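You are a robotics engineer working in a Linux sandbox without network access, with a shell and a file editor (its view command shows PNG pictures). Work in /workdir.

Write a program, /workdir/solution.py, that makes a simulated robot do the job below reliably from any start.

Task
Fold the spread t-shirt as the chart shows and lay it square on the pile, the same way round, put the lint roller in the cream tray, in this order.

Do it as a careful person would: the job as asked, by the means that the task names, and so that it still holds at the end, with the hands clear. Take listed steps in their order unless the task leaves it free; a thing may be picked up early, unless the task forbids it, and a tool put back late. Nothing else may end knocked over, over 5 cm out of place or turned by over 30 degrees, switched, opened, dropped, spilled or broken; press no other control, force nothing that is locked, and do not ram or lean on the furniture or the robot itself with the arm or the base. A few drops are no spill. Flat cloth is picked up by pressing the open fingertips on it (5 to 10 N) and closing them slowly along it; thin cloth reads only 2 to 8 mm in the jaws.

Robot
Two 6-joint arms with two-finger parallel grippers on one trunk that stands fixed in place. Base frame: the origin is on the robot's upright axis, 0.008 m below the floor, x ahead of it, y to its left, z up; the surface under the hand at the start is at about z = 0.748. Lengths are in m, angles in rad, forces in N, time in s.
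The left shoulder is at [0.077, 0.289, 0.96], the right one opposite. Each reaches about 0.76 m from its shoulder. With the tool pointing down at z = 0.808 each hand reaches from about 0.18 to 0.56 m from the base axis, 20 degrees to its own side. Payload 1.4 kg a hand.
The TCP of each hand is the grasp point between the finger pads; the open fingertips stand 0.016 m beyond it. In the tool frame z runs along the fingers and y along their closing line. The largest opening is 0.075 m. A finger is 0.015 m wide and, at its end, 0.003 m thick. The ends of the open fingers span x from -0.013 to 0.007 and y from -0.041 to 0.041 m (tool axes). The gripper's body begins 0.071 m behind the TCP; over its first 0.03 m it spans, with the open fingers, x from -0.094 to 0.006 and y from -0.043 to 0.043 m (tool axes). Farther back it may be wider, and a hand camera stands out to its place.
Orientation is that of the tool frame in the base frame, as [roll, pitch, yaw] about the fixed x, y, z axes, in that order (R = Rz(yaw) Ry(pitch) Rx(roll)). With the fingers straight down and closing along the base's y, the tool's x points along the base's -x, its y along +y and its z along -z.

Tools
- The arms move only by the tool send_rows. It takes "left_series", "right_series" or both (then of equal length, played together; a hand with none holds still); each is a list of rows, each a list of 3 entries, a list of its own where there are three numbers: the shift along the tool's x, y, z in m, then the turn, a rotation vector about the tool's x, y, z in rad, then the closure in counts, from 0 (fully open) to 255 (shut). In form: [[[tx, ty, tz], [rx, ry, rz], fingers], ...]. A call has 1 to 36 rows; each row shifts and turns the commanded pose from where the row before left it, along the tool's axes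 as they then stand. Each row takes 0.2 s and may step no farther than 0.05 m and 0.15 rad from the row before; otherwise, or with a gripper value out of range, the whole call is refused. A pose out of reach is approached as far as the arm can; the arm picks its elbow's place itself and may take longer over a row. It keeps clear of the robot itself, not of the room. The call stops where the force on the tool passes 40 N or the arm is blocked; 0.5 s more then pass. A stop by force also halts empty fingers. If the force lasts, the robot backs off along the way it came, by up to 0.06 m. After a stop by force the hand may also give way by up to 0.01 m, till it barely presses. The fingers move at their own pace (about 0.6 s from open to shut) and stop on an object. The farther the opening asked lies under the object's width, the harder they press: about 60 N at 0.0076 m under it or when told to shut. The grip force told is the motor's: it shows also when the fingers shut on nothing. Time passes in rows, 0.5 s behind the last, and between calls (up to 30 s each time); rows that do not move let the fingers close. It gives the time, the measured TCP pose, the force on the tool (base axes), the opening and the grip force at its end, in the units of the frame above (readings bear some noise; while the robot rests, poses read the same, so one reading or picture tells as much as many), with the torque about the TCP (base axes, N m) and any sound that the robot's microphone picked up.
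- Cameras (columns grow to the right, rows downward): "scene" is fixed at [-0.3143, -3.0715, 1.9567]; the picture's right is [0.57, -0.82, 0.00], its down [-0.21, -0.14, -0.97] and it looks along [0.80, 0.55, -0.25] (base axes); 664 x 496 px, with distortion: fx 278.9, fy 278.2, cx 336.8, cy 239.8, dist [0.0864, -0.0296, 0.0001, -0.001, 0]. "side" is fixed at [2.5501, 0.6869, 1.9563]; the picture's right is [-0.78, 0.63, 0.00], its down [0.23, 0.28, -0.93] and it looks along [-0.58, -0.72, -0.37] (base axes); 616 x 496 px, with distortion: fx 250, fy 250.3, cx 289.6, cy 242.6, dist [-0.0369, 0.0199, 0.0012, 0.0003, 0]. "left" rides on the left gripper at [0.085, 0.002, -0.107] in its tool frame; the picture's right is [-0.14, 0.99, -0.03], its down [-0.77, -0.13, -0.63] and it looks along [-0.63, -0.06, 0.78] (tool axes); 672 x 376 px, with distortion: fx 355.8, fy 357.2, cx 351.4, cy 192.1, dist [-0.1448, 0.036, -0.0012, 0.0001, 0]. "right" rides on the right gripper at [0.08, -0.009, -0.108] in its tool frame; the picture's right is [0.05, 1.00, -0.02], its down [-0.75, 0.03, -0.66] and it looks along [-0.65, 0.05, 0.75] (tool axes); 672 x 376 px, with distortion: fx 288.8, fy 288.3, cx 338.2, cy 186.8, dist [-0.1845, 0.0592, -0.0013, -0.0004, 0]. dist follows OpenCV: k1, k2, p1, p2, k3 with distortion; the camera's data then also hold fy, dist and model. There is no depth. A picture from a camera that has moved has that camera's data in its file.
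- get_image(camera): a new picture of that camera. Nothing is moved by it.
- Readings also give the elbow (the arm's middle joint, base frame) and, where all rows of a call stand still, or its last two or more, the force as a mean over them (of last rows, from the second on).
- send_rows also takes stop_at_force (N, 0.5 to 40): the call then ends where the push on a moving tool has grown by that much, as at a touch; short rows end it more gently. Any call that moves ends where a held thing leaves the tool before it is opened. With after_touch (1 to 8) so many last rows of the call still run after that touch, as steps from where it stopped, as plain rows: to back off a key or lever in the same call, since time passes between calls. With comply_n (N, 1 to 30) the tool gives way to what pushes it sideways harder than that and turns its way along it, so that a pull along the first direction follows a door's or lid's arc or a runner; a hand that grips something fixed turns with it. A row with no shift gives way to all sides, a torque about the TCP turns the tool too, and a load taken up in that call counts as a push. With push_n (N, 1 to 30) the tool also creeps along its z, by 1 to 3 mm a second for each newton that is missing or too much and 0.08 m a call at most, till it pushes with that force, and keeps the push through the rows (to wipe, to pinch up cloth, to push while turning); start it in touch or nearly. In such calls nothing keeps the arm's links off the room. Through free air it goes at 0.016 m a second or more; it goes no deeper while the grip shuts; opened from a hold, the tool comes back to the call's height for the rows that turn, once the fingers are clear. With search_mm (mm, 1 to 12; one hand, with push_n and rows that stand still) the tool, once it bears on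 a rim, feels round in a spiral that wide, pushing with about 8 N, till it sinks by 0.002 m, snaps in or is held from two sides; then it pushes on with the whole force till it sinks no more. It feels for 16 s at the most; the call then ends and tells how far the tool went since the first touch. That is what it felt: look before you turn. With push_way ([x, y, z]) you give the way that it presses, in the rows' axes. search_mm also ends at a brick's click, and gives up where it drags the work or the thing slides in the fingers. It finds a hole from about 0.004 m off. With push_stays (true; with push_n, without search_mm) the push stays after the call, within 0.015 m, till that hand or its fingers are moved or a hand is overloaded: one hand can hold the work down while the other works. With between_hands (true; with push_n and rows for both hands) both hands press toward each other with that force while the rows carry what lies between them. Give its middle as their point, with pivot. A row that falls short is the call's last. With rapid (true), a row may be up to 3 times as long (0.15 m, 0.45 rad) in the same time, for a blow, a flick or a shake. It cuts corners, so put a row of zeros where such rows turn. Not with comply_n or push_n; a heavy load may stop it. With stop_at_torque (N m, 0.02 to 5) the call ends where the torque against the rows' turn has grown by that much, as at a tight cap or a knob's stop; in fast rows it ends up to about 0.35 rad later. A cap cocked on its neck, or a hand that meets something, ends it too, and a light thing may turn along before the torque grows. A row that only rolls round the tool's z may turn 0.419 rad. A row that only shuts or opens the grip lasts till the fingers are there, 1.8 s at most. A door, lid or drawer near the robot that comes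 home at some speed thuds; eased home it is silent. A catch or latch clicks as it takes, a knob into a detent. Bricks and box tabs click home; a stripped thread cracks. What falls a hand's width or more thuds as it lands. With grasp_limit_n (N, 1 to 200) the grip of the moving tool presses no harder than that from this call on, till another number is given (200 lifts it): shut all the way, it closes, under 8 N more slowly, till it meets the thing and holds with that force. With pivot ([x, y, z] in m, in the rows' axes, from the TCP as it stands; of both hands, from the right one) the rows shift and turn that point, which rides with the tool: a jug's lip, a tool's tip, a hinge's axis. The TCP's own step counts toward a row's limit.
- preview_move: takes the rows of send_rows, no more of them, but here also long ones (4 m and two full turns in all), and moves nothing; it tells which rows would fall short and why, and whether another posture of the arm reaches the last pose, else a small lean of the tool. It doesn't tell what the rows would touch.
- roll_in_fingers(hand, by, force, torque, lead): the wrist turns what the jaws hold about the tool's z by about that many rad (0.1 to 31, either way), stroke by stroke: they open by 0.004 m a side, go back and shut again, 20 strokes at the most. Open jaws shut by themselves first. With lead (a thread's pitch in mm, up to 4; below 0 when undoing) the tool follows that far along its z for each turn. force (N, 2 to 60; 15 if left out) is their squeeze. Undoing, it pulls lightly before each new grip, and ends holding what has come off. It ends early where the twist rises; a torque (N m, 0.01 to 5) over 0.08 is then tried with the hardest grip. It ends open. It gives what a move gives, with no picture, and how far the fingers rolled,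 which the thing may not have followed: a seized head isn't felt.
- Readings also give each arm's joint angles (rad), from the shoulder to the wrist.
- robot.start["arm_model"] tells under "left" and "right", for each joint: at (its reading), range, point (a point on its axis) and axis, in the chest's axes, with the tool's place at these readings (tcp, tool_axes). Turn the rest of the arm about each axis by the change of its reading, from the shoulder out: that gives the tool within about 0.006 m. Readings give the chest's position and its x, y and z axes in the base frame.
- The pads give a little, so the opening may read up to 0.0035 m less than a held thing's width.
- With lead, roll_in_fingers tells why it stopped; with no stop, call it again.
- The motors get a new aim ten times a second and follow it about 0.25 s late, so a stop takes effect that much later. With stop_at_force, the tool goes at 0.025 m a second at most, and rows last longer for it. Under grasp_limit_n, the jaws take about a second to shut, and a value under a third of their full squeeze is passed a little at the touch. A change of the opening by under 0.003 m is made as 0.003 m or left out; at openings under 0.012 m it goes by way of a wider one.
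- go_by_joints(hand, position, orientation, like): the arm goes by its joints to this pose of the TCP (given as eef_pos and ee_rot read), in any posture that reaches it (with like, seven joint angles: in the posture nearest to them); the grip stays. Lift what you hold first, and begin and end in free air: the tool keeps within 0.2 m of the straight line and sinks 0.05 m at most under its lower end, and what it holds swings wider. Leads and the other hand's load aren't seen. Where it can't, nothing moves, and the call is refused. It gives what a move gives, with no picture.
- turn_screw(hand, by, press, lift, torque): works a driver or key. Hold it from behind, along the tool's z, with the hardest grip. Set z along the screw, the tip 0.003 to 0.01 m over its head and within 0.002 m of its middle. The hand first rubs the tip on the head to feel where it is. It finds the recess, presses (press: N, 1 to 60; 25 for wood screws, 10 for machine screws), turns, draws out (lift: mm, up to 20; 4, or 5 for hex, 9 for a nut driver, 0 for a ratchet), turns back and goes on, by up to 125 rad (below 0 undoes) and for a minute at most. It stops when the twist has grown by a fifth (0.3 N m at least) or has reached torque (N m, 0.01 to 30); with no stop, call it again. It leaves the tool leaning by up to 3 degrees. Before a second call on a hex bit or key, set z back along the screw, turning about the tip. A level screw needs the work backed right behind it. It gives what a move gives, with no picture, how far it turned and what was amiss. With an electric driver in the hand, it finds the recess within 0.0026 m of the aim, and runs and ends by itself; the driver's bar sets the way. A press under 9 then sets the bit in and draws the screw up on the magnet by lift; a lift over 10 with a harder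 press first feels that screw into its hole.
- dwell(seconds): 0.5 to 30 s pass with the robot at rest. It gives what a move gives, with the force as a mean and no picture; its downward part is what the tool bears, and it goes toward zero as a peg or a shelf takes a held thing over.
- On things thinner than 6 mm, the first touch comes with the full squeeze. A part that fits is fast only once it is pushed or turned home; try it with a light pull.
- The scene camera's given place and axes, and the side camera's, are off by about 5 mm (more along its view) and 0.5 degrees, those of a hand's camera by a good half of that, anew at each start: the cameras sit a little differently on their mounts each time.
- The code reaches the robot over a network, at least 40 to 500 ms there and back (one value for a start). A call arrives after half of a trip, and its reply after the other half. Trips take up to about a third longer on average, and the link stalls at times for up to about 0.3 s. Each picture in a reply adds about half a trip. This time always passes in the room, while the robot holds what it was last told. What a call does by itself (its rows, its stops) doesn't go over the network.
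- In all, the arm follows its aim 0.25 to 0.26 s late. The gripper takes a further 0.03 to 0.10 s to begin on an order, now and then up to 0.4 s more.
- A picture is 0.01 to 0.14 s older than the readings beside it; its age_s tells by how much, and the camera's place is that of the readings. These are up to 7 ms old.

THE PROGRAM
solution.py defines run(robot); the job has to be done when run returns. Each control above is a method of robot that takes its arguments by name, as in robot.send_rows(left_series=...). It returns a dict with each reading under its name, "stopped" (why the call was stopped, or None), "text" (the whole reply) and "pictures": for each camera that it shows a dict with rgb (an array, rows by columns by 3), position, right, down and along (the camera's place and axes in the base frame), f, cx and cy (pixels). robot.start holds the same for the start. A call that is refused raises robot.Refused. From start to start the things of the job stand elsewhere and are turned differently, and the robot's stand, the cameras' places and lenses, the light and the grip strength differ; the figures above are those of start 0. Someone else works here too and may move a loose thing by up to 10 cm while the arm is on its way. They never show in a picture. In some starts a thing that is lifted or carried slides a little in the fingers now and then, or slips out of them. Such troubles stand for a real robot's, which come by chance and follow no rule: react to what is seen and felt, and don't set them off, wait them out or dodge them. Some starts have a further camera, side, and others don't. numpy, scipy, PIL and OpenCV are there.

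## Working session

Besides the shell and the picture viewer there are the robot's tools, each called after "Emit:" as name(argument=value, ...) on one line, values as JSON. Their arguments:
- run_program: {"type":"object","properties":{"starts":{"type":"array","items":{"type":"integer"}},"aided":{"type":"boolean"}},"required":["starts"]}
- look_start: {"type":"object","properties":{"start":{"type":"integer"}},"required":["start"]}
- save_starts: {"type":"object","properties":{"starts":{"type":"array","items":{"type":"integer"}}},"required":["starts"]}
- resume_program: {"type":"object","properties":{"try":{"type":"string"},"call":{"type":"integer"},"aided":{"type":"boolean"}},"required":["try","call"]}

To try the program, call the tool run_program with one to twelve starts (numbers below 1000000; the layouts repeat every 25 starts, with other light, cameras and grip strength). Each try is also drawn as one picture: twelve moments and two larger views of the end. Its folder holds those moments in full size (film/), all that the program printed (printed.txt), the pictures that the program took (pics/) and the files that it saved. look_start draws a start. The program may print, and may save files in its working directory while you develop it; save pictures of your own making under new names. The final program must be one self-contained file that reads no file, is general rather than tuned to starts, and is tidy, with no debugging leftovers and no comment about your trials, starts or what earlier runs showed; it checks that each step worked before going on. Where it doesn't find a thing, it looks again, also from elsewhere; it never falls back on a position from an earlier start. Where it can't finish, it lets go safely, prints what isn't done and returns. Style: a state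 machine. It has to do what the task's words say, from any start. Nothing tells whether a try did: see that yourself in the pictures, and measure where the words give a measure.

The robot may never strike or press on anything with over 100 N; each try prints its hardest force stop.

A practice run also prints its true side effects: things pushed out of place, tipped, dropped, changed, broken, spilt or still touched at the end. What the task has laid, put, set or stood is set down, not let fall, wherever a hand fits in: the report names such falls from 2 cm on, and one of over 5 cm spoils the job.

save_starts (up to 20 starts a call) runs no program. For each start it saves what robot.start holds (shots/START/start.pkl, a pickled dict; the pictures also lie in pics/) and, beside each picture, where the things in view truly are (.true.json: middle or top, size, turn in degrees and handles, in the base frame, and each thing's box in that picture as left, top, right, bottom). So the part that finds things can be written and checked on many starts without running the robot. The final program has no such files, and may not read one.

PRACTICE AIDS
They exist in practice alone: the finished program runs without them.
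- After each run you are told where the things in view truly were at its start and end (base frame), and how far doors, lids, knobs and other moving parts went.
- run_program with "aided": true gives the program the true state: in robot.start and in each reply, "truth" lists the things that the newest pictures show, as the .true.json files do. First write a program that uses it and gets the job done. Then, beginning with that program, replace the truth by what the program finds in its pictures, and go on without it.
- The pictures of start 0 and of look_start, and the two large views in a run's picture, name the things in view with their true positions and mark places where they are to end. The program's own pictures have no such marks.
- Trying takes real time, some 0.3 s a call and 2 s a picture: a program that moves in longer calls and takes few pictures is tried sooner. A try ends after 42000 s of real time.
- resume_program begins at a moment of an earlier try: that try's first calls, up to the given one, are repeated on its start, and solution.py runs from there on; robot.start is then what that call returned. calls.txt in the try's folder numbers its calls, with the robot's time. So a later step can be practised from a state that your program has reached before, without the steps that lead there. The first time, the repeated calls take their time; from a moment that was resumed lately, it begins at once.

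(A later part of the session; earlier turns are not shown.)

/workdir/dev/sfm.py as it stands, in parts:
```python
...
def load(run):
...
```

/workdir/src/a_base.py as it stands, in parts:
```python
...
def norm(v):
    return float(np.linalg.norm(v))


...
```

```bash
cd /workdir && cat src/e_rig.py old/src1/e_grip.py dev/harness.py dev/e9.py
```

```text
# ---------------------------------------------------------------- moving

class Pose:
    """Where the fingertips are to be, the tool's axes, the opening, and the force to bear down with."""

    def __init__(self, tip, R, gap=None, press=0.0):
        self.tip, self.R, self.gap, self.press = np.array(tip, float), R, gap, press

    def but(self, shift=(0.0, 0.0, 0.0), **changes):
        return Pose(**{**vars(self), "tip": self.tip + shift, **changes})

    def toward(self, goal, share):
        gap = self.gap if goal.gap is None else self.gap + share * (goal.gap - self.gap)
        return Pose(self.tip + share * (goal.tip - self.tip), blend(self.R, goal.R, share), gap,
                    self.press + share * (goal.press - self.press))


class Rig:
    """Both arms, driven by true fingertip poses."""

    def __init__(self, robot):
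        self.robot = robot
        self.arms = {hand: Arm(robot.start, hand) for hand in HANDS}
        self.goal = {}
        self.take_goals()

    def take_goals(self):
        """Take the present aims as the poses from which the next move starts."""
        for hand, arm in self.arms.items():
            self.goal[hand] = Pose(*arm.tip_pose(arm.aim_joints), arm.gap)

    def tip(self, hand):
        arm = self.arms[hand]
        return arm.tip_pose(arm.joints)[0]

    def look(self, hand):
        picture = self.robot.get_image(camera=hand)["pictures"][hand]
        return View(picture, self.arms[hand], self.arms[OTHER[hand]])

    def move(self, routes, speed=0.15, spin=0.6, jaws=0.12, rest=0):
        """Pass through each hand's list of poses, the hands in step, then stand for `rest` rows."""
        routes = {hand: [r] if isinstance(r, Pose) else list(r) for hand, r in routes.items()}
        steps = {hand: [self.goal[hand]] for hand in routes}
        for k in range(max(len(route) for route in routes.values())):
            legs = {hand: (steps[hand][-1], route[min(k, len(route) - 1)]) for hand, route in routes.items()}
            seconds = max(max(norm(b.tip - a.tip) / speed, norm(rotvec(a.R.T @ b.R)) / spin,
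                              abs(b.press - a.press) / 12, 0 if b.gap is None else abs(b.gap - a.gap) / jaws)
                          for a, b in legs.values())
            count = max(1, int(np.ceil(seconds / 0.2 - 1e-6)))
            for hand, (a, b) in legs.items():
                steps[hand] += [a.toward(b, (i + 1) / count) for i in range(count)]
        self.play({hand: poses[1:] + poses[-1:] * rest for hand, poses in steps.items()})

    def play(self, steps):
        """Send poses, one a row; a row that is too long for the robot is split."""
        rows = {hand: [] for hand in steps}
        for poses in zip(*steps.values()):
            legs = {}
            for hand, pose in zip(steps, poses):
                arm = self.arms[hand]
                arm.aim_joints = arm.solve(pose.tip, pose.R)[0]
                (p0, R0), arm.aim = arm.aim, arm.chain(arm.pressing(arm.aim_joints, pose.press))[:2]
                arm.gap, self.goal[hand] = pose.gap, pose
                legs[hand] = (R0, arm.aim[0] - p0, rotvec(R0.T @ arm.aim[1]))
            parts = 1 + int(max(max(norm(shift) / 0.049, norm(turn) / 0.148) for _, shift, turn in legs.values()))
            for hand, (R0, shift, turn) in legs.items():
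                closure = int(round(255 * np.clip(1 - self.arms[hand].gap / WIDEST, 0, 1)))
                rows[hand] += [[((R0 @ rot(turn * i / parts)).T @ shift / parts).tolist(),
                                (turn / parts).tolist(), closure] for i in range(parts)]
        for k in range(0, len(next(iter(rows.values()))), 36):
            reply = self.robot.send_rows(**{hand + "_series": series[k:k + 36] for hand, series in rows.items()})
            for arm in self.arms.values():
                arm.read(reply)
            short = [line for line in reply["text"].splitlines() if "out of reach" in line]
            if reply["stopped"] or short:
                for hand in steps:
                    arm = self.arms[hand]
                    arm.aim, arm.aim_joints = arm.reading, arm.joints
                self.take_goals()
                raise Trouble(reply["stopped"] or short[0])


# Fingertip place, camera heading and lean (degrees) of the left hand; the right one mirrors them.
SURVEY = [((0.25, 0.22, 1.00), 0, (0, 0)), ((0.20, 0.20, 0.93), 20, (-15, 0)),
          ((0.30, 0.16, 0.94), 50, (10, -18)), ((0.42, 0.20, 0.97), 0, (2, 0)),
          ((0.46, 0.17, 0.89), -15, (25, -10)), ((0.44, 0.38, 0.92), -85, (15, 10)),
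          ((0.30, 0.44, 0.98), -50, (0, 0)), ((0.24, 0.30, 0.98), -35, (15, 15))]


def survey(rig):
    views = []
    for (x, y, z), heading, lean in SURVEY:
        rig.move({hand: Pose((x, s * y, z), tool_axes(s * np.radians(heading), np.radians(lean) * (1, s)), WIDEST)
                  for hand, s in SIDE.items()}, speed=0.2, spin=0.7, rest=2)
        views += [rig.look(hand) for hand in HANDS]
    return views


# ---------------------------------------------------------------- handling cloth

def outward(arm, point):
    return unit(np.asarray(point)[:2] - arm.foot)


def reaches(arm, tip, R):
    """Whether the arm gets there with some room left in its joints."""
    seed = np.array([0.0, 0.7, 1.5, 0.6, 1.57, 0.0])
    seed[0] = heading_of(outward(arm, tip)) * np.sign(arm.axes[0, 2])
    q, miss = arm.solve(tip, R, seed, margin=0.07)
    return miss < 5e-4 and q[2] > 0.62 and arm.room(q) > 0


def least_lean(arm, tip, heading):
    """How far the fingers must swing outward for the arm to reach a point."""
    for lean in np.arange(0.0, 1.8, 0.06):
        if reaches(arm, tip, tool_axes(heading, lean * outward(arm, tip))):
            return lean
    raise Trouble(f"the {arm.hand} hand can't reach {np.round(tip, 2).tolist()}")


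def carried(arm, tips, headings, gap=0.0, least=0.0):
    """Poses along a path, with the fingers as upright as the reach allows."""
    leans = np.array([max(least, least_lean(arm, tip, heading)) for tip, heading in zip(tips, headings)])
    return [Pose(tip, tool_axes(heading, lean * outward(arm, tip)), gap)
            for tip, heading, lean in zip(tips, headings, leans)]


def pinch_pose(arm, tip, heading):
    """The reachable pose with both fingertips level that is nearest to upright at that heading."""
    options = [(turn, lean) for turn in np.radians(np.arange(-80, 81, 5)) for lean in np.radians(np.arange(0, 36, 5))]
    for turn, lean in sorted(options, key=lambda o: o[0] ** 2 + o[1] ** 2):
        R = tool_axes(heading + turn, lean * way(heading + turn))
        if reaches(arm, tip, R) and reaches(arm, tip + 0.03 * UP, R):
            return Pose(tip, R), heading + turn
    raise Trouble(f"the {arm.hand} hand can't pinch at {np.round(tip, 2).tolist()}")



import pickle, os, time
LOG=open('log.txt','w')
def say(*a):
    print(*[np.round(x,4).tolist() if isinstance(x,np.ndarray) else round(float(x),4) if isinstance(x,(float,np.floating)) else x for x in a],file=LOG,flush=True)
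class Spy:
    def __init__(s,robot,n=0): s.r=robot; s.start=robot.start; s.n=n; s.Refused=robot.Refused; s.truth=robot.start.get('truth'); s.last=robot.start
    def __getattr__(s,k):
        if k.startswith('__'): raise AttributeError(k)
        def f(**a):
            r=getattr(s.r,k)(**a); s.n+=1
            if r.get('truth'): s.truth=r['truth']
            if 't' in r:
                s.last=r
                x=[l for l in r['text'].split('\n') if not l.startswith(('t:','left_','right_','chest','head pan','left joints allow','right joints allow'))]
                if x: say('   !! call',s.n,x,[k for k in r if not k.startswith(('left','right','chest','head'))] if s.n<0 else '')
            return r
        return f
def plain(o,memo):
    if isinstance(o,Spy): return None
    if isinstance(o,dict): return {k:plain(v,memo) for k,v in o.items()}
    if isinstance(o,(list,tuple)): return type(o)(plain(v,memo) for v in o)
    if hasattr(o,'__dict__') and type(o).__name__ in globals():
        if id(o) not in memo:
            memo[id(o)]=d={'__cls':type(o).__name__}; d.update(plain(vars(o),memo))
        return memo[id(o)]
    return o
def unplain(o,memo):
    if isinstance(o,dict) and '__cls' in o:
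        if id(o) not in memo:
            c=globals()[o['__cls']]; memo[id(o)]=x=c.__new__(c); x.__dict__.update({k:unplain(v,memo) for k,v in o.items() if k!='__cls'})
        return memo[id(o)]
    if isinstance(o,dict): return {k:unplain(v,memo) for k,v in o.items()}
    if isinstance(o,(list,tuple)): return type(o)(unplain(v,memo) for v in o)
    return o
def dump(name,o): pickle.dump(plain(o,{}),open(name+'.pkl','wb'))
def undump(path): return unplain(pickle.load(open(path,'rb')),{})
def resume(robot,path):
    d=undump('/workdir/runs/'+path+'.pkl'); robot=Spy(robot,d['n']); d['rig'].robot=robot; return robot,d
def shirt_truth(t): return [o for o in t if o['name']=='teal t-shirt'][0]
def snap(robot,cam,name):
    from PIL import Image
    im=robot.get_image(camera=cam)['pictures'][cam]['rgb']
    Image.fromarray(im[::-1,::-1] if cam in HANDS else im).save(f's{robot.n:03d}_{name}.png')
def run(robot):
    import traceback
    try: main(robot)
    except Exception as e: say('EXC',[(f.name,f.lineno) for f in traceback.extract_tb(e.__traceback__)][1:],repr(e))
def corners(robot):
    t=shirt_truth(robot.truth); return np.array(t['own_corners']+[t['neck']])[:,:2]
def pinch(rig,poses,gap=.04,f=6):
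    rig.move({h:[P.but((0,0,.07),gap=gap),P.but((0,0,.02),gap=gap)] for h,P in poses.items()})
    rig.move({h:[P.but(gap=gap),P.but(gap=gap,press=f),P.but(gap=gap,press=f),P.but(gap=0,press=f)] for h,P in poses.items()},speed=.04,jaws=.03,rest=2)
    say('pinch',[(h,rig.arms[h].opening,np.round(1e3*(rig.tip(h)-P.tip),1).tolist()) for h,P in poses.items()])
def save(robot,name,**k): dump(name,dict(n=robot.n,truth=robot.truth,**k)); say('saved',name,robot.n)
import re
START=int((re.findall(r'start(\d+)',os.getcwd()) or [0])[0])
def begin(robot):
    robot=Spy(robot); rig=Rig(robot); t0=robot.truth
    views=survey(rig); pts=calibrate(rig.arms,views); rig.take_goals()
    m=(abs(pts[:,2]-.745)<.025)&(abs(pts[:,0]-.5)<.25)&(abs(pts[:,1]-.2)<.25); z=np.median(pts[m,2]); m&=abs(pts[:,2]-z)<.008; pts,z=level(rig.arms,views,pts,pts[m]); rig.take_goals()
    d=dict(rig=rig,views=views,pts=pts,table=z-.004); robot.truth=t0; save(robot,'survey',**d); say('table',z)
    return robot,d
def brief(robot):
    try: t=shirt_truth(robot.truth); say(t['own_corners'],t['neck'],t['lies_open'],t['top_z'])
    except Exception as e: say([ (t['name'],t) for t in robot.truth if 'shirt' in t['name'] and 'sign' not in t['name']][:1])

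def slid(P,A,B,**k):
    return P.but(tip=at_height(B.at(*A.of(P.tip)),P.tip[2]),R=rot([0,0,B.heading-A.heading])@P.R,**k)
def mosaic(views,z):
    g=TopView.CORNER+TopView.STEP*np.indices(TopView.SIZE).transpose(1,2,0); P=np.dstack([g,np.full(TopView.SIZE,z)]); S=0;Wt=1e-12
    for v in views:
        im,ok=v.sample(v.rgb,P); w=(ok*((v.p[2]-z)/np.linalg.norm(P-v.p,axis=2))**12)[...,None]; S=S+w*im; Wt=Wt+w
    return (S/Wt).astype(np.uint8)
def drawn(views,z,top=None,polys=(),marks=(),box=(.1,.85,-.62,.65),k=1):
    im=mosaic(views,z); im=cv2.resize(im,None,fx=k,fy=k,interpolation=cv2.INTER_CUBIC)
    px=lambda p:np.rint((((np.array(p)[...,:2]-TopView.CORNER)/TopView.STEP+.5)*k-.5))[...,::-1].astype(np.int32).copy()
    if top is not None:
        m=((cv2.resize(top.value*top.seen,None,fx=k,fy=k))>.5).astype(np.uint8); im[(m-cv2.erode(m,disc(1)))>0]=(0,0,255)
    for p in polys: cv2.polylines(im,[px(p)],True,(255,0,0),1)
    for p in marks: cv2.drawMarker(im,tuple(px(p).tolist()),(255,255,0),0,6)
    a,b=px([box[0],box[2]]),px([box[1],box[3]]); return im[max(a[1],0):b[1],max(a[0],0):b[0]][::-1,::-1]
def PZ(x,y,z,h,lx=0,ly=0,gap=None,press=0): return Pose((x,y,z),tool_axes(np.radians(h),np.radians((lx,ly))),gap,press)
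def top(robot,rig,name):
    rig.move({'left':PZ(.33,.42,.98,-40,5,-5,WIDEST),'right':PZ(.33,-.2,1.0,50,8,5,WIDEST)},speed=.3,spin=1.4); snap(robot,'scene',name); brief(robot)
def main(robot):
    robot,d=begin(robot); rig=d['rig']; table=d['table']
    pile=[t for t in robot.truth if t['name'].startswith('folded')]; pile=max(pile,key=lambda t:t['top_z']); say(pile['corners'])
    L,Rr=rig.arms['left'],rig.arms['right']; W=.11
    C=corners(robot); A=Frame(C[:2].mean(0),heading_of(C[4]-C[:2].mean(0))); h=A.heading
    PR,hr=pinch_pose(Rr,at_height(A.at(.018,-W),table),h)
    P,hp=pinch_pose(L,at_height(A.at(.25,.1),table),h); P.gap=.05
    rig.move({'left':P.but((0,0,.05)),'right':PR.but((0,0,.08),gap=.032)},speed=.25)
    pinch(rig,{'right':PR},gap=.032)
    rig.move({'left':[P,P.but(press=4),P.but(press=4)],'right':PR.but((0,0,.008),gap=0)},speed=.06)
    B=Frame((0,0),np.radians(30)); B=Frame(np.array([.27,.08])-B.at(.018,-W),B.heading)
    ss=np.linspace(.2,1,5)
    rig.move({k:[slid(rig.goal[k],A,A.toward(B,s)) for s in ss] for k in HANDS},speed=.11)
    hr+=B.heading-h; h=B.heading; PR=rig.goal['right']
    G=rig.goal['left']; rig.move({'left':[G.but(press=0),G.but((0,0,.05),press=0)]})
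    PL,hl=pinch_pose(L,at_height(B.at(.408,-W-.012),table),h)
    pinch(rig,{'left':PL},gap=.032)
    span=norm((PL.tip-PR.tip)[:2])
    h1=np.pi/2; H0=PR.tip; H1=np.array([.45,.03,table+.38]); 
    def both(keys):
        TL=[];TR=[];HL=[];HR=[]
        for H,hh,w in keys:
            TR.append(H); TL.append(H+at_height(way(hh),0)*span); HL.append(hh+w*(hl-h)); HR.append(hh+w*(hr-h))
        return {'left':carried(L,TL,HL),'right':carried(Rr,TR,HR)}
    def key(s):
        H=H0+(H1-H0)*np.array([ease(s*1.3-.3),ease(s*1.3-.3),min(1,s*1.4)]); return H,h+(1.35-h)*ease(s*1.15-.1),1-s
    rig.move({'left':PL.but((0,0,.01),gap=0),'right':PR.but((0,0,.002),gap=0)})
    K=lambda x,z,hh=h1:(np.array([x,.03,table+z]),hh,0)
    rig.move(both([key(s) for s in np.linspace(.1,1,10)]+[K(.52,.38,1.35),K(.59,.38,1.35)]),rest=1)
    rig.move(both([K(.57,.27),K(.46,.16),K(.36,.06),K(.32,.025),K(.28,.015)]),speed=.14)
    rig.move({k:[G.but(gap=.035),G.but((-.015,0,.01),gap=.035),G.but((-.015,0,.07),gap=.035)] for k,G in rig.goal.items()},speed=.12)
    snap(robot,'scene','free'); brief(robot)
    save(robot,'laid',rig=rig,table=table,pile=pile)
    C=corners(robot); xf=.27+.19+.005
    if START==0: C=np.array([[.53,.012],[0,0],[0,0],[.61,.358]])
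    PR,hr=pinch_pose(Rr,at_height(C[0]+(-.008,.016),table),h1); PL,hl=pinch_pose(L,at_height(C[3]+(-.024,-.026),table),h1-.4); say(hl,hr)
    rig.move({'left':PL.but((0,0,.08),gap=.034),'right':PR.but((0,0,.08),gap=.034)},speed=.25,spin=1.2)
    pinch(rig,{'left':PL,'right':PR},gap=.034)
    routes={}
    for k,P,hh in (('left',PL,hl),('right',PR,hr)):
        r=P.tip[0]-xf-.004; an=np.linspace(0,np.pi,9); a0=rig.arms[k]; E=tool_axes(hh+.6*(h1-hh),(.85,0))
        routes[k]=[Pose(P.tip+(-r*(1-np.cos(a)),0,.008+.014*a/np.pi+.65*r*np.sin(a)),blend(P.R,E,a/np.pi),0) for a in an]
    rig.move(routes,speed=.12,rest=1)
    rig.move({k:[G.but(gap=.025),G.but((-.03,0,.008),gap=.025),G.but((-.04,0,.07),gap=.025)] for k,G in rig.goal.items()},speed=.1)
    top(robot,rig,'strip'); save(robot,'strip',rig=rig,table=table,pile=pile)
    C=corners(robot) if START else np.array([[.4,.01],[.33,.01],[0,0],[0,0],[.365,.44]]); y0=C[:2,1].mean(); x0,x1=.27,.46; T=table
    if START in (10,15):
        P=PZ(.365,y0+.008,T,0); rig.move({'left':P.but((0,0,.08),gap=.04),'right':PZ(.3,-.35,1,20)},speed=.25,spin=1.2); pinch(rig,{'left':P},gap=.04)
        rig.move({'left':[PZ(.365,y0+.215-.205*np.cos(a),T+.01+.025*a/np.pi+.15*np.sin(a),0,0,-50*a/np.pi,0) for a in np.linspace(0,np.pi,11)]},speed=.12,rest=1)
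        G=rig.goal['left']; rig.move({'left':[G.but(gap=.03),G.but((0,.03,.01),gap=.03),G.but((0,.04,.08),gap=.03)]},speed=.1); yc=y0+.44-.115
    else:
        PL=PZ(x0+.012,y0+.018,T,-90,10,-25); PR=PZ(x1-.012,y0+.018,T,90,0,20)
        rig.move({'left':PL.but((0,0,.1),gap=.04),'right':PR.but((0,0,.1),gap=.04)},speed=.25,spin=1.2); pinch(rig,{'left':PL,'right':PR},gap=.04); snap(robot,'scene','hem')
        xl,xr=x0+.018,x1-.018
        keys=[(y0+.018,.012,-25,0,20),(-.02,.1,-35,3,20),(-.1,.13,-45,5,20),(-.165,.13,-50,5,20),(-.165,.13,-50,5,20),(-.1,.17,-45,8,22),(-.02,.18,-38,12,28),(.06,.16,-35,16,35),(.14,.11,-33,20,42),(.2,.045,-33,20,45)]
        rig.move({'left':[PZ(xl,y,T+z,-90,a+10,f,0) for y,z,f,a,b in keys[:5]],'right':[PZ(xr,y,T+z,90,a,b,0) for y,z,f,a,b in keys[:5]]},speed=.12); snap(robot,'scene','drag'); brief(robot)
        dy=(corners(robot)[4,1] if START else .23)-.025-.2; dy=min(dy,.04)
        rig.move({'left':[PZ(xl,y+dy,T+z,-90,a+10,f,0) for y,z,f,a,b in keys[5:]],'right':[PZ(xr,y+dy,T+z,90,a,b,0) for y,z,f,a,b in keys[5:]]},speed=.12); snap(robot,'scene','over')
        rig.move({k:[G.but(gap=.035),G.but((0,0,.07),gap=.035)] for k,G in rig.goal.items()},speed=.1); yc=.225+dy-.11
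    top(robot,rig,'half'); save(robot,'half',rig=rig,table=table,pile=pile)
    if START: yc=corners(robot)[4,1]-.108
    A=Frame((.365,yc),np.pi/2); B=Frame((.38,.1),np.radians(170))
    P=PZ(.365,yc,T+.004,-75,gap=.07); rig.move({'left':[P.but((0,0,.08)),P.but((0,0,.035))]},speed=.25,spin=1.2); rig.move({'left':[P,P.but(press=4),P.but(press=4)]},speed=.05)
    rig.move({'left':[slid(P,A,A.toward(B,s),press=4) for s in np.linspace(.1,1,10)]+[slid(P,A,B),slid(P,A,B).but((0,0,.07))]},speed=.1,spin=.6)
    top(robot,rig,'turned'); save(robot,'turned',rig=rig,table=table,pile=pile)
    P,hp=pinch_pose(Rr,at_height(B.at(-.105),T),np.radians(80)); rig.move({'right':P.but((0,0,.09),gap=.06)},speed=.25,spin=1.2); pinch(rig,{'right':P},gap=.06)
    c=np.array(pile['centre'][:2]); F=Frame(c,0); zp=pile['top_z']
    tips=[P.tip+(0,0,.015),P.tip+(-.02,0,.1),P.tip+(-.08,0,.2),P.tip+(-.1,-.03,.31),at_height(F.at(.11),zp+.25)]
    rig.move({'right':carried(Rr,tips,[hp]*4+[np.pi/2])}); snap(robot,'scene','carry'); snap(robot,'left','carry2')
    rig.move({'right':[Pose(at_height(F.at(a),zp+z),tool_axes(np.pi/2,(l,0)),0) for a,z,l in((.11,.2,.4),(.03,.12,.4),(-.05,.05,.6),(-.085,.02,.8))]},speed=.1)
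    G=rig.goal['right']; rig.move({'right':[G.but(gap=.035),G.but((-.04,0,.03),gap=.035),G.but((-.04,0,.08),gap=.035)]},speed=.1)
    rig.move({'right':PZ(.3,-.5,1.0,30,8,5,WIDEST)},speed=.3,spin=1.4); snap(robot,'scene','end'); snap(robot,'right','end2'); brief(robot)
```

```bash
cd /workdir && cat dev/all.sh dev/build.sh dev/fake.py dev/lib.py dev/t11.py dev/t9.py; ls runs/015_start10; cat runs/015_start10/log.txt; cat runs/015_start10/calls.txt | tail -40
```

```text
#!/bin/bash
# all.sh cols scale glob [runprefix]   logs and snaps of all starts of the latest run
rm -f /tmp/a.png; cd /workdir; n=${4:-$(ls runs | tail -1 | cut -c1-3)}; date
for r in $(ls -dv runs/${n}_*); do echo "== $r"; grep -v '^saved' $r/log.txt | cut -c1-${W:-200} | tail -${T:-40}; done
[ -n "$3" ] && python3 dev/mont.py $1 $2 $(for r in $(ls -dv runs/${n}_*); do for g in $3; do ls $r/s*_$g.png 2>/dev/null; done; done)
#!/bin/bash
cd /workdir; cat src/*.py dev/harness.py "$@" > solution.py; python3 -m py_compile solution.py; date
from lib import *
class Fake:
    """kinematic stand-in: follows rows, reports clearance"""
    def __init__(s,rig): s.rig=rig
def dry(rig):
    def play(steps):
        worst=(9,None); miss=0
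        for poses in zip(*steps.values()):
            for hand,pose in zip(steps,poses):
                a=rig.arms[hand]; a.aim_joints,m=a.solve(pose.tip,pose.R); miss=max(miss,m); a.joints=a.aim_joints; a.gap=pose.gap; rig.goal[hand]=pose
            c=clearance(*[rig.arms[h].limbs(rig.arms[h].aim_joints) for h in HANDS])
            if c<worst[0]: worst=(c,[rig.goal[h].tip for h in HANDS])
        say('rows',len(next(iter(steps.values()))),'clear',worst[0],*worst[1],'end',c,'miss',miss)
    rig.play=play
def go(exp):
    import lib
    g=vars(lib)
    class R: n=0; truth=None
    def resume(robot,path):
        d=undump('/workdir/runs/'+path+'.pkl'); dry(d['rig']); robot.truth=d['truth']; return robot,d
    def begin(robot):
        r,d=resume(robot,'005_start5/survey'); d['table']=.745; return r,d
    g.update(resume=resume,begin=begin,brief=lambda r:None,snap=lambda *a:None,save=lambda *a,**k:None)
    exec(compile(open('/workdir/dev/'+exp).read(),exp,'exec'),g)
    return g,R()
if __name__=='__main__':
    g,R=go(sys.argv[1]); g['main'](R)
import glob,os,sys
os.environ['OMP_NUM_THREADS']='1'
os.chdir('/tmp')
for f in sorted(glob.glob('/workdir/src/*.py'))+['/workdir/dev/harness.py']: exec(compile(open(f).read(),f,'exec'))
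LOG=sys.stdout
from PIL import Image
np.set_printoptions(suppress=True,precision=3,linewidth=200)
from lib import *
out=[]
for run in sorted(glob.glob('/workdir/runs/015*')):
    d=undump(run+'/survey.pkl'); t=shirt_truth(d['truth']); C=np.array(t['own_corners']+[t['neck']])[:,:2]; A=Frame(C[:2].mean(0),heading_of(C[4]-C[:2].mean(0)))
    t0=time.time(); z=d['table']+.002; T=TopView(d['views'],z); t1=time.time()
    F,s,q=T.find(shirt_outline,[1.],(.3,.18),.3,np.radians(np.arange(-50,51,5))); print(run[-7:],A.of(F.origin)*1e3,np.degrees(F.heading-A.heading).round(1),s,round(q,2),round(t1-t0,1),round(time.time()-t1,1))
    out.append(drawn(d['views'],z,T,[F.at(*shirt_outline(*s).T)],C,box=(.13,.8,-.2,.65)))
Image.fromarray(np.vstack([np.hstack(out[:3]),np.hstack(out[3:])])).save('/tmp/a.png')
from lib import *
d=undump('/workdir/runs/014_start5/survey.pkl'); L,R=d['rig'].arms['left'],d['rig'].arms['right']; T=.745
def sol(a,tip,Rm):
    seed = np.array([0.0, 0.7, 1.5, 0.6, 1.57, 0.0]); seed[0] = heading_of(outward(a, tip)) * np.sign(a.axes[0, 2])
    q,m=a.solve(np.array(tip),Rm,seed,.07); return q,m
def ck(name,tl,hl,ll,tr,hr,lr):
    ql,ml=sol(L,tl,tool_axes(np.radians(hl),np.radians(ll))); qr,mr=sol(R,tr,tool_axes(np.radians(hr),np.radians(lr)))
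    print(name,'miss %.3f %.3f elbow %.2f %.2f clear %.3f trunk %.3f %.3f'%(ml,mr,ql[2],qr[2],clearance(L.limbs(ql),R.limbs(qr)),clearance(L.limbs(ql),TRUNK),clearance(R.limbs(qr),TRUNK)))
if __name__=='__main__':
  for f in (10,20,30): ck('pinch',(.29,.03,T),-90,(10,-f),(.46,.03,T),90,(-8,20))
  for f in (30,45,60): ck('drag',(.29,-.14,T+.136),-90,(0,-f),(.46,-.14,T+.136),90,(-8,20))
  for f in (10,30): ck('mid',(.29,0,T+.2),-90,(10,-f),(.46,0,T+.2),90,(-8,20))
  for y in (.2,.22,.24):
    for l in ((0,45),(15,35),(25,30),(20,45)): ck(f'end {y} {l}',(.29,y,T+.04),-90,(10,-30),(.46,y,T+.04),90,l)
calls.txt
film
film.png
half.pkl
laid.pkl
log.txt
pics
printed.txt
s037_free.png
s044_strip.png
s051_half.png
s056_turned.png
s061_carry.png
s062_carry2.png
s066_end.png
s067_end2.png
solution.py
strip.pkl
survey.pkl
turned.pkl
saved survey 24
table 0.7473
[[0.283, -0.095, 0.794], [0.274, -0.235, 0.793], [0.478, -0.27, 0.798], [0.49, -0.083, 0.798]]
pinch [('right', 0.0028, [-0.7, 0.1, -0.1])]
pinch [('left', 0.004, [-3.5, 2.3, -3.5])]
[[0.53, 0.007, 0.744], [0.333, 0.013, 0.753], [0.422, 0.359, 0.752], [0.622, 0.343, 0.748]] [0.38, 0.44, 0.744] 0.8 0.767
saved laid 37
1.0835 1.4835
pinch [('left', 0.0028, [-5.2, 0.5, -3.2]), ('right', 0.0024, [-5.5, -2.8, -2.5])]
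[[0.401, 0.007, 0.758], [0.348, 0.005, 0.76], [0.438, 0.349, 0.748], [0.302, 0.325, 0.781]] [0.396, 0.429, 0.744] 0.5 0.781
saved strip 44
pinch [('left', 0.0032, [-0.6, 2.1, -4.1])]
[[0.411, 0.464, 0.746], [0.366, 0.432, 0.745], [0.437, 0.341, 0.748], [0.297, 0.321, 0.767]] [0.395, 0.421, 0.744] 0.27 0.786
saved half 51
[[0.246, 0.182, 0.747], [0.269, 0.131, 0.744], [0.371, 0.181, 0.748], [0.364, 0.04, 0.766]] [0.285, 0.156, 0.744] 0.27 0.783
saved turned 56
pinch [('right', 0.0016, [-6.8, 0.5, -0.5])]
[[0.445, -0.05, 0.785], [0.394, -0.127, 0.804], [0.512, -0.162, 0.838], [0.488, -0.222, 0.8]] [0.554, -0.19, 0.796] 0.22 0.876
28 44.0 s send_rows
29 46.6 s send_rows
30 48.0 s send_rows
31 51.3 s send_rows
32 60.7 s send_rows
33 61.9 s send_rows
34 70.4 s send_rows
35 75.7 s send_rows
36 77.7 s send_rows
37 77.8 s get_image
38 82.2 s send_rows
39 83.4 s send_rows
40 97.0 s send_rows
41 102.0 s send_rows
42 104.7 s send_rows
43 108.5 s send_rows
44 108.6 s get_image
45 112.9 s send_rows
46 114.1 s send_rows
47 118.3 s send_rows
48 125.5 s send_rows
49 128.1 s send_rows
50 130.3 s send_rows
51 130.3 s get_image
52 133.0 s send_rows
53 135.0 s send_rows
54 140.8 s send_rows
55 144.2 s send_rows
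56 144.2 s get_image
57 147.3 s send_rows
58 148.6 s send_rows
59 153.5 s send_rows
60 158.9 s send_rows
61 159.0 s get_image
62 159.2 s get_image
63 163.6 s send_rows
64 166.0 s send_rows
65 169.0 s send_rows
66 169.0 s get_image
67 169.3 s get_image
```

View /workdir/start0/pics/000_side.png

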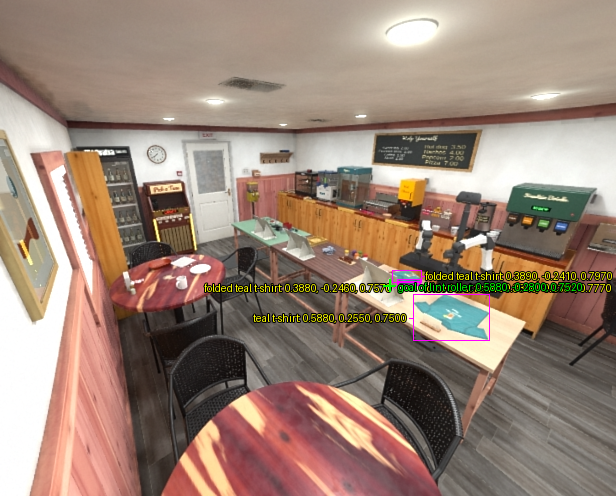

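```bash
cd /workdir && cat dev/mont.py; python3 dev/mont.py 3 1 runs/015_start10/s0{37,44,51,56,61,66}*.png; python3 -c "
from PIL import Image; print(Image.open('/tmp/a.png').size)"
```

```text
import sys,glob,os
from PIL import Image,ImageDraw
def mont(files,cols=2,scale=1.0,out='/tmp/a.png'):
    ims=[]
    for f in files:
        im=Image.open(f).convert('RGB')
        b=os.path.basename(f)
        if b.endswith(('_left.png','_right.png')) and '/pics/' in f: im=im.rotate(180)
        if os.environ.get('CROP') and im.height>400: im=im.crop(tuple(int(v*w) for v,w in zip(map(float,os.environ['CROP'].split(',')),im.size*2)))
        b=f.split('/')[1].split('start')[-1]+' '+b
        im=im.resize((int(im.width*scale),int(im.height*scale)),Image.LANCZOS)
        d=ImageDraw.Draw(im); d.rectangle((0,0,6*len(b),11),fill='black'); d.text((1,0),b[:-4],fill='yellow'); ims.append(im)
    w=max(i.width for i in ims);h=max(i.height for i in ims)
    M=Image.new('RGB',(w*cols,h*((len(ims)+cols-1)//cols)))
    for k,i in enumerate(ims): M.paste(i,(k%cols*w,k//cols*h))
    M.save(out)
if __name__=='__main__':
    mont(sys.argv[3:],int(sys.argv[1]),float(sys.argv[2]))
(1992, 992)
```

View /tmp/a.png

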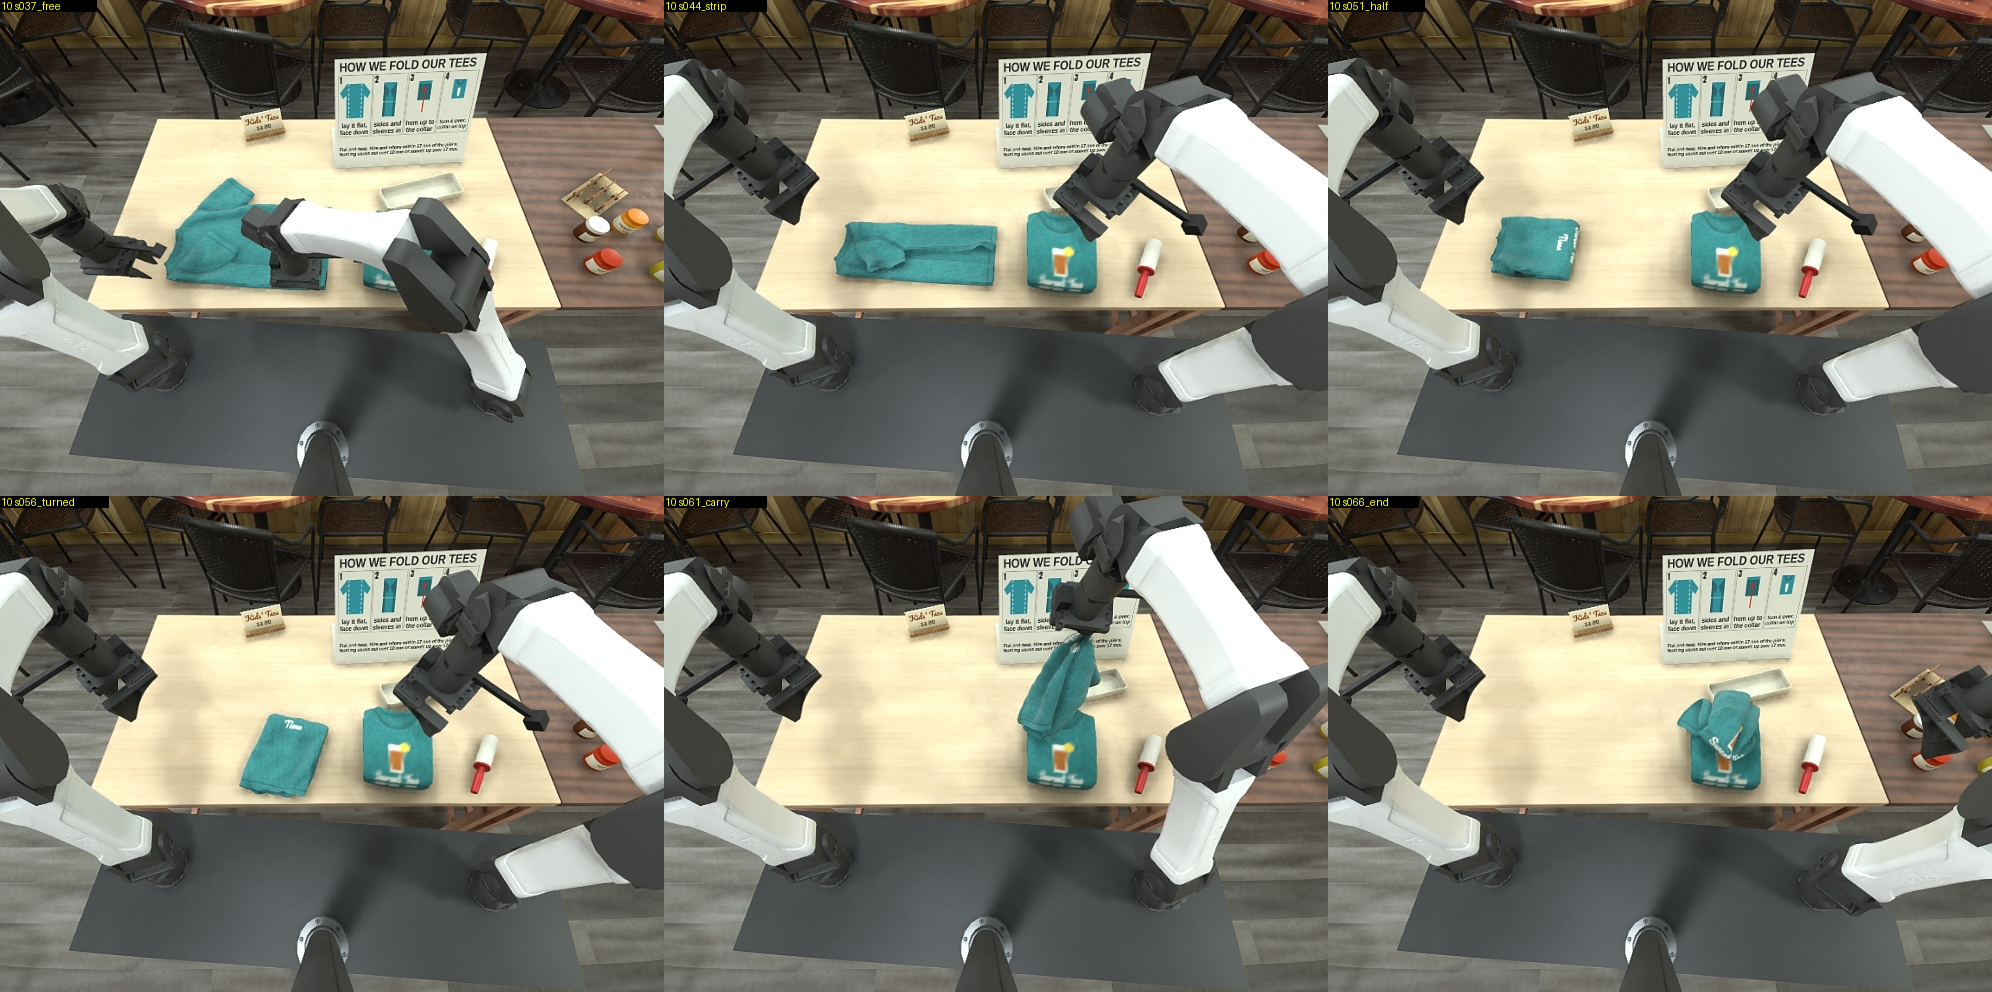

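```bash
cd /workdir && ls shots | tr '\n' ' '; ls shots/0 shots/0/pics; cat > dev/t12.py <<'E'
from lib import *
import json
for s in range(25):
    T={}
    for f in glob.glob(f'/workdir/shots/{s}/pics/*.true.json'):
        j=json.load(open(f)); j=j if isinstance(j,list) else j.get('things',j)
        for t in j:
            if t['name'].startswith('folded') and t['top_z']>T.get('top_z',0): T=t
    if s==0: print(T)
    C=np.array(T['corners'])[:,:2]
    print(s,np.round(T['centre'][:2],2),np.sort(np.linalg.norm(C-(.06,.3),axis=1)).round(2), np.linalg.norm(C[np.argmax(C@(1,1))]-(.06,.3)).round(3))
E
cd dev; python3 t12.py
```

```text
0 1 10 11 12 13 14 15 16 17 18 19 2 20 21 22 23 24 3 4 5 6 7 8 9 shots/0:
pics
start.pkl

shots/0/pics:
000_left.json
000_left.png
000_left.true.json
000_right.json
000_right.png
000_right.true.json
000_scene.json
000_scene.png
000_scene.true.json
000_side.json
000_side.png
000_side.true.json
{'name': 'folded teal t-shirt', 'centre': [0.389, -0.241, 0.797], 'corners': [[0.318, -0.127, 0.799], [0.254, -0.252, 0.798], [0.426, -0.366, 0.803], [0.512, -0.199, 0.803]], 'top_z': 0.808, 'box': [392, 270, 421, 282]}
0 [ 0.39 -0.24] [0.5  0.59 0.67 0.76] 0.673
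1 [ 0.46 -0.23] [0.54 0.65 0.67 0.79] 0.669
2 [ 0.41 -0.23] [0.53 0.61 0.66 0.76] 0.607
3 [ 0.4  -0.24] [0.52 0.61 0.66 0.76] 0.613
4 [ 0.38 -0.23] [0.5  0.61 0.63 0.75] 0.607
5 [ 0.36 -0.24] [0.53 0.57 0.66 0.74] 0.573
6 [ 0.36 -0.25] [0.55 0.56 0.69 0.74] 0.559
7 [ 0.32 -0.3 ] [0.55 0.6  0.69 0.77] 0.601
8 [ 0.34 -0.31] [0.57 0.64 0.7  0.8 ] 0.642
9 [ 0.34 -0.16] [0.43 0.51 0.56 0.66] 0.509
10 [ 0.39 -0.17] [0.45 0.58 0.58 0.71] 0.576
11 [ 0.45 -0.21] [0.51 0.62 0.65 0.77] 0.652
12 [ 0.41 -0.21] [0.52 0.57 0.65 0.74] 0.574
13 [ 0.33 -0.19] [0.45 0.54 0.58 0.69] 0.536
14 [ 0.33 -0.34] [0.57 0.67 0.7  0.82] 0.672
15 [ 0.31 -0.24] [0.5  0.56 0.64 0.72] 0.561
16 [ 0.44 -0.2 ] [0.52 0.59 0.65 0.75] 0.593
17 [ 0.44 -0.18] [0.49 0.6  0.62 0.74] 0.602
18 [ 0.45 -0.15] [0.48 0.59 0.61 0.73] 0.587
19 [ 0.4  -0.22] [0.5  0.6  0.63 0.75] 0.6
20 [ 0.4  -0.18] [0.46 0.61 0.63 0.71] 0.631
21 [ 0.43 -0.16] [0.48 0.58 0.6  0.72] 0.583
22 [ 0.4 -0.2] [0.5  0.57 0.64 0.73] 0.566
23 [ 0.32 -0.23] [0.47 0.58 0.6  0.72] 0.583
24 [ 0.37 -0.25] [0.54 0.59 0.68 0.76] 0.588
```

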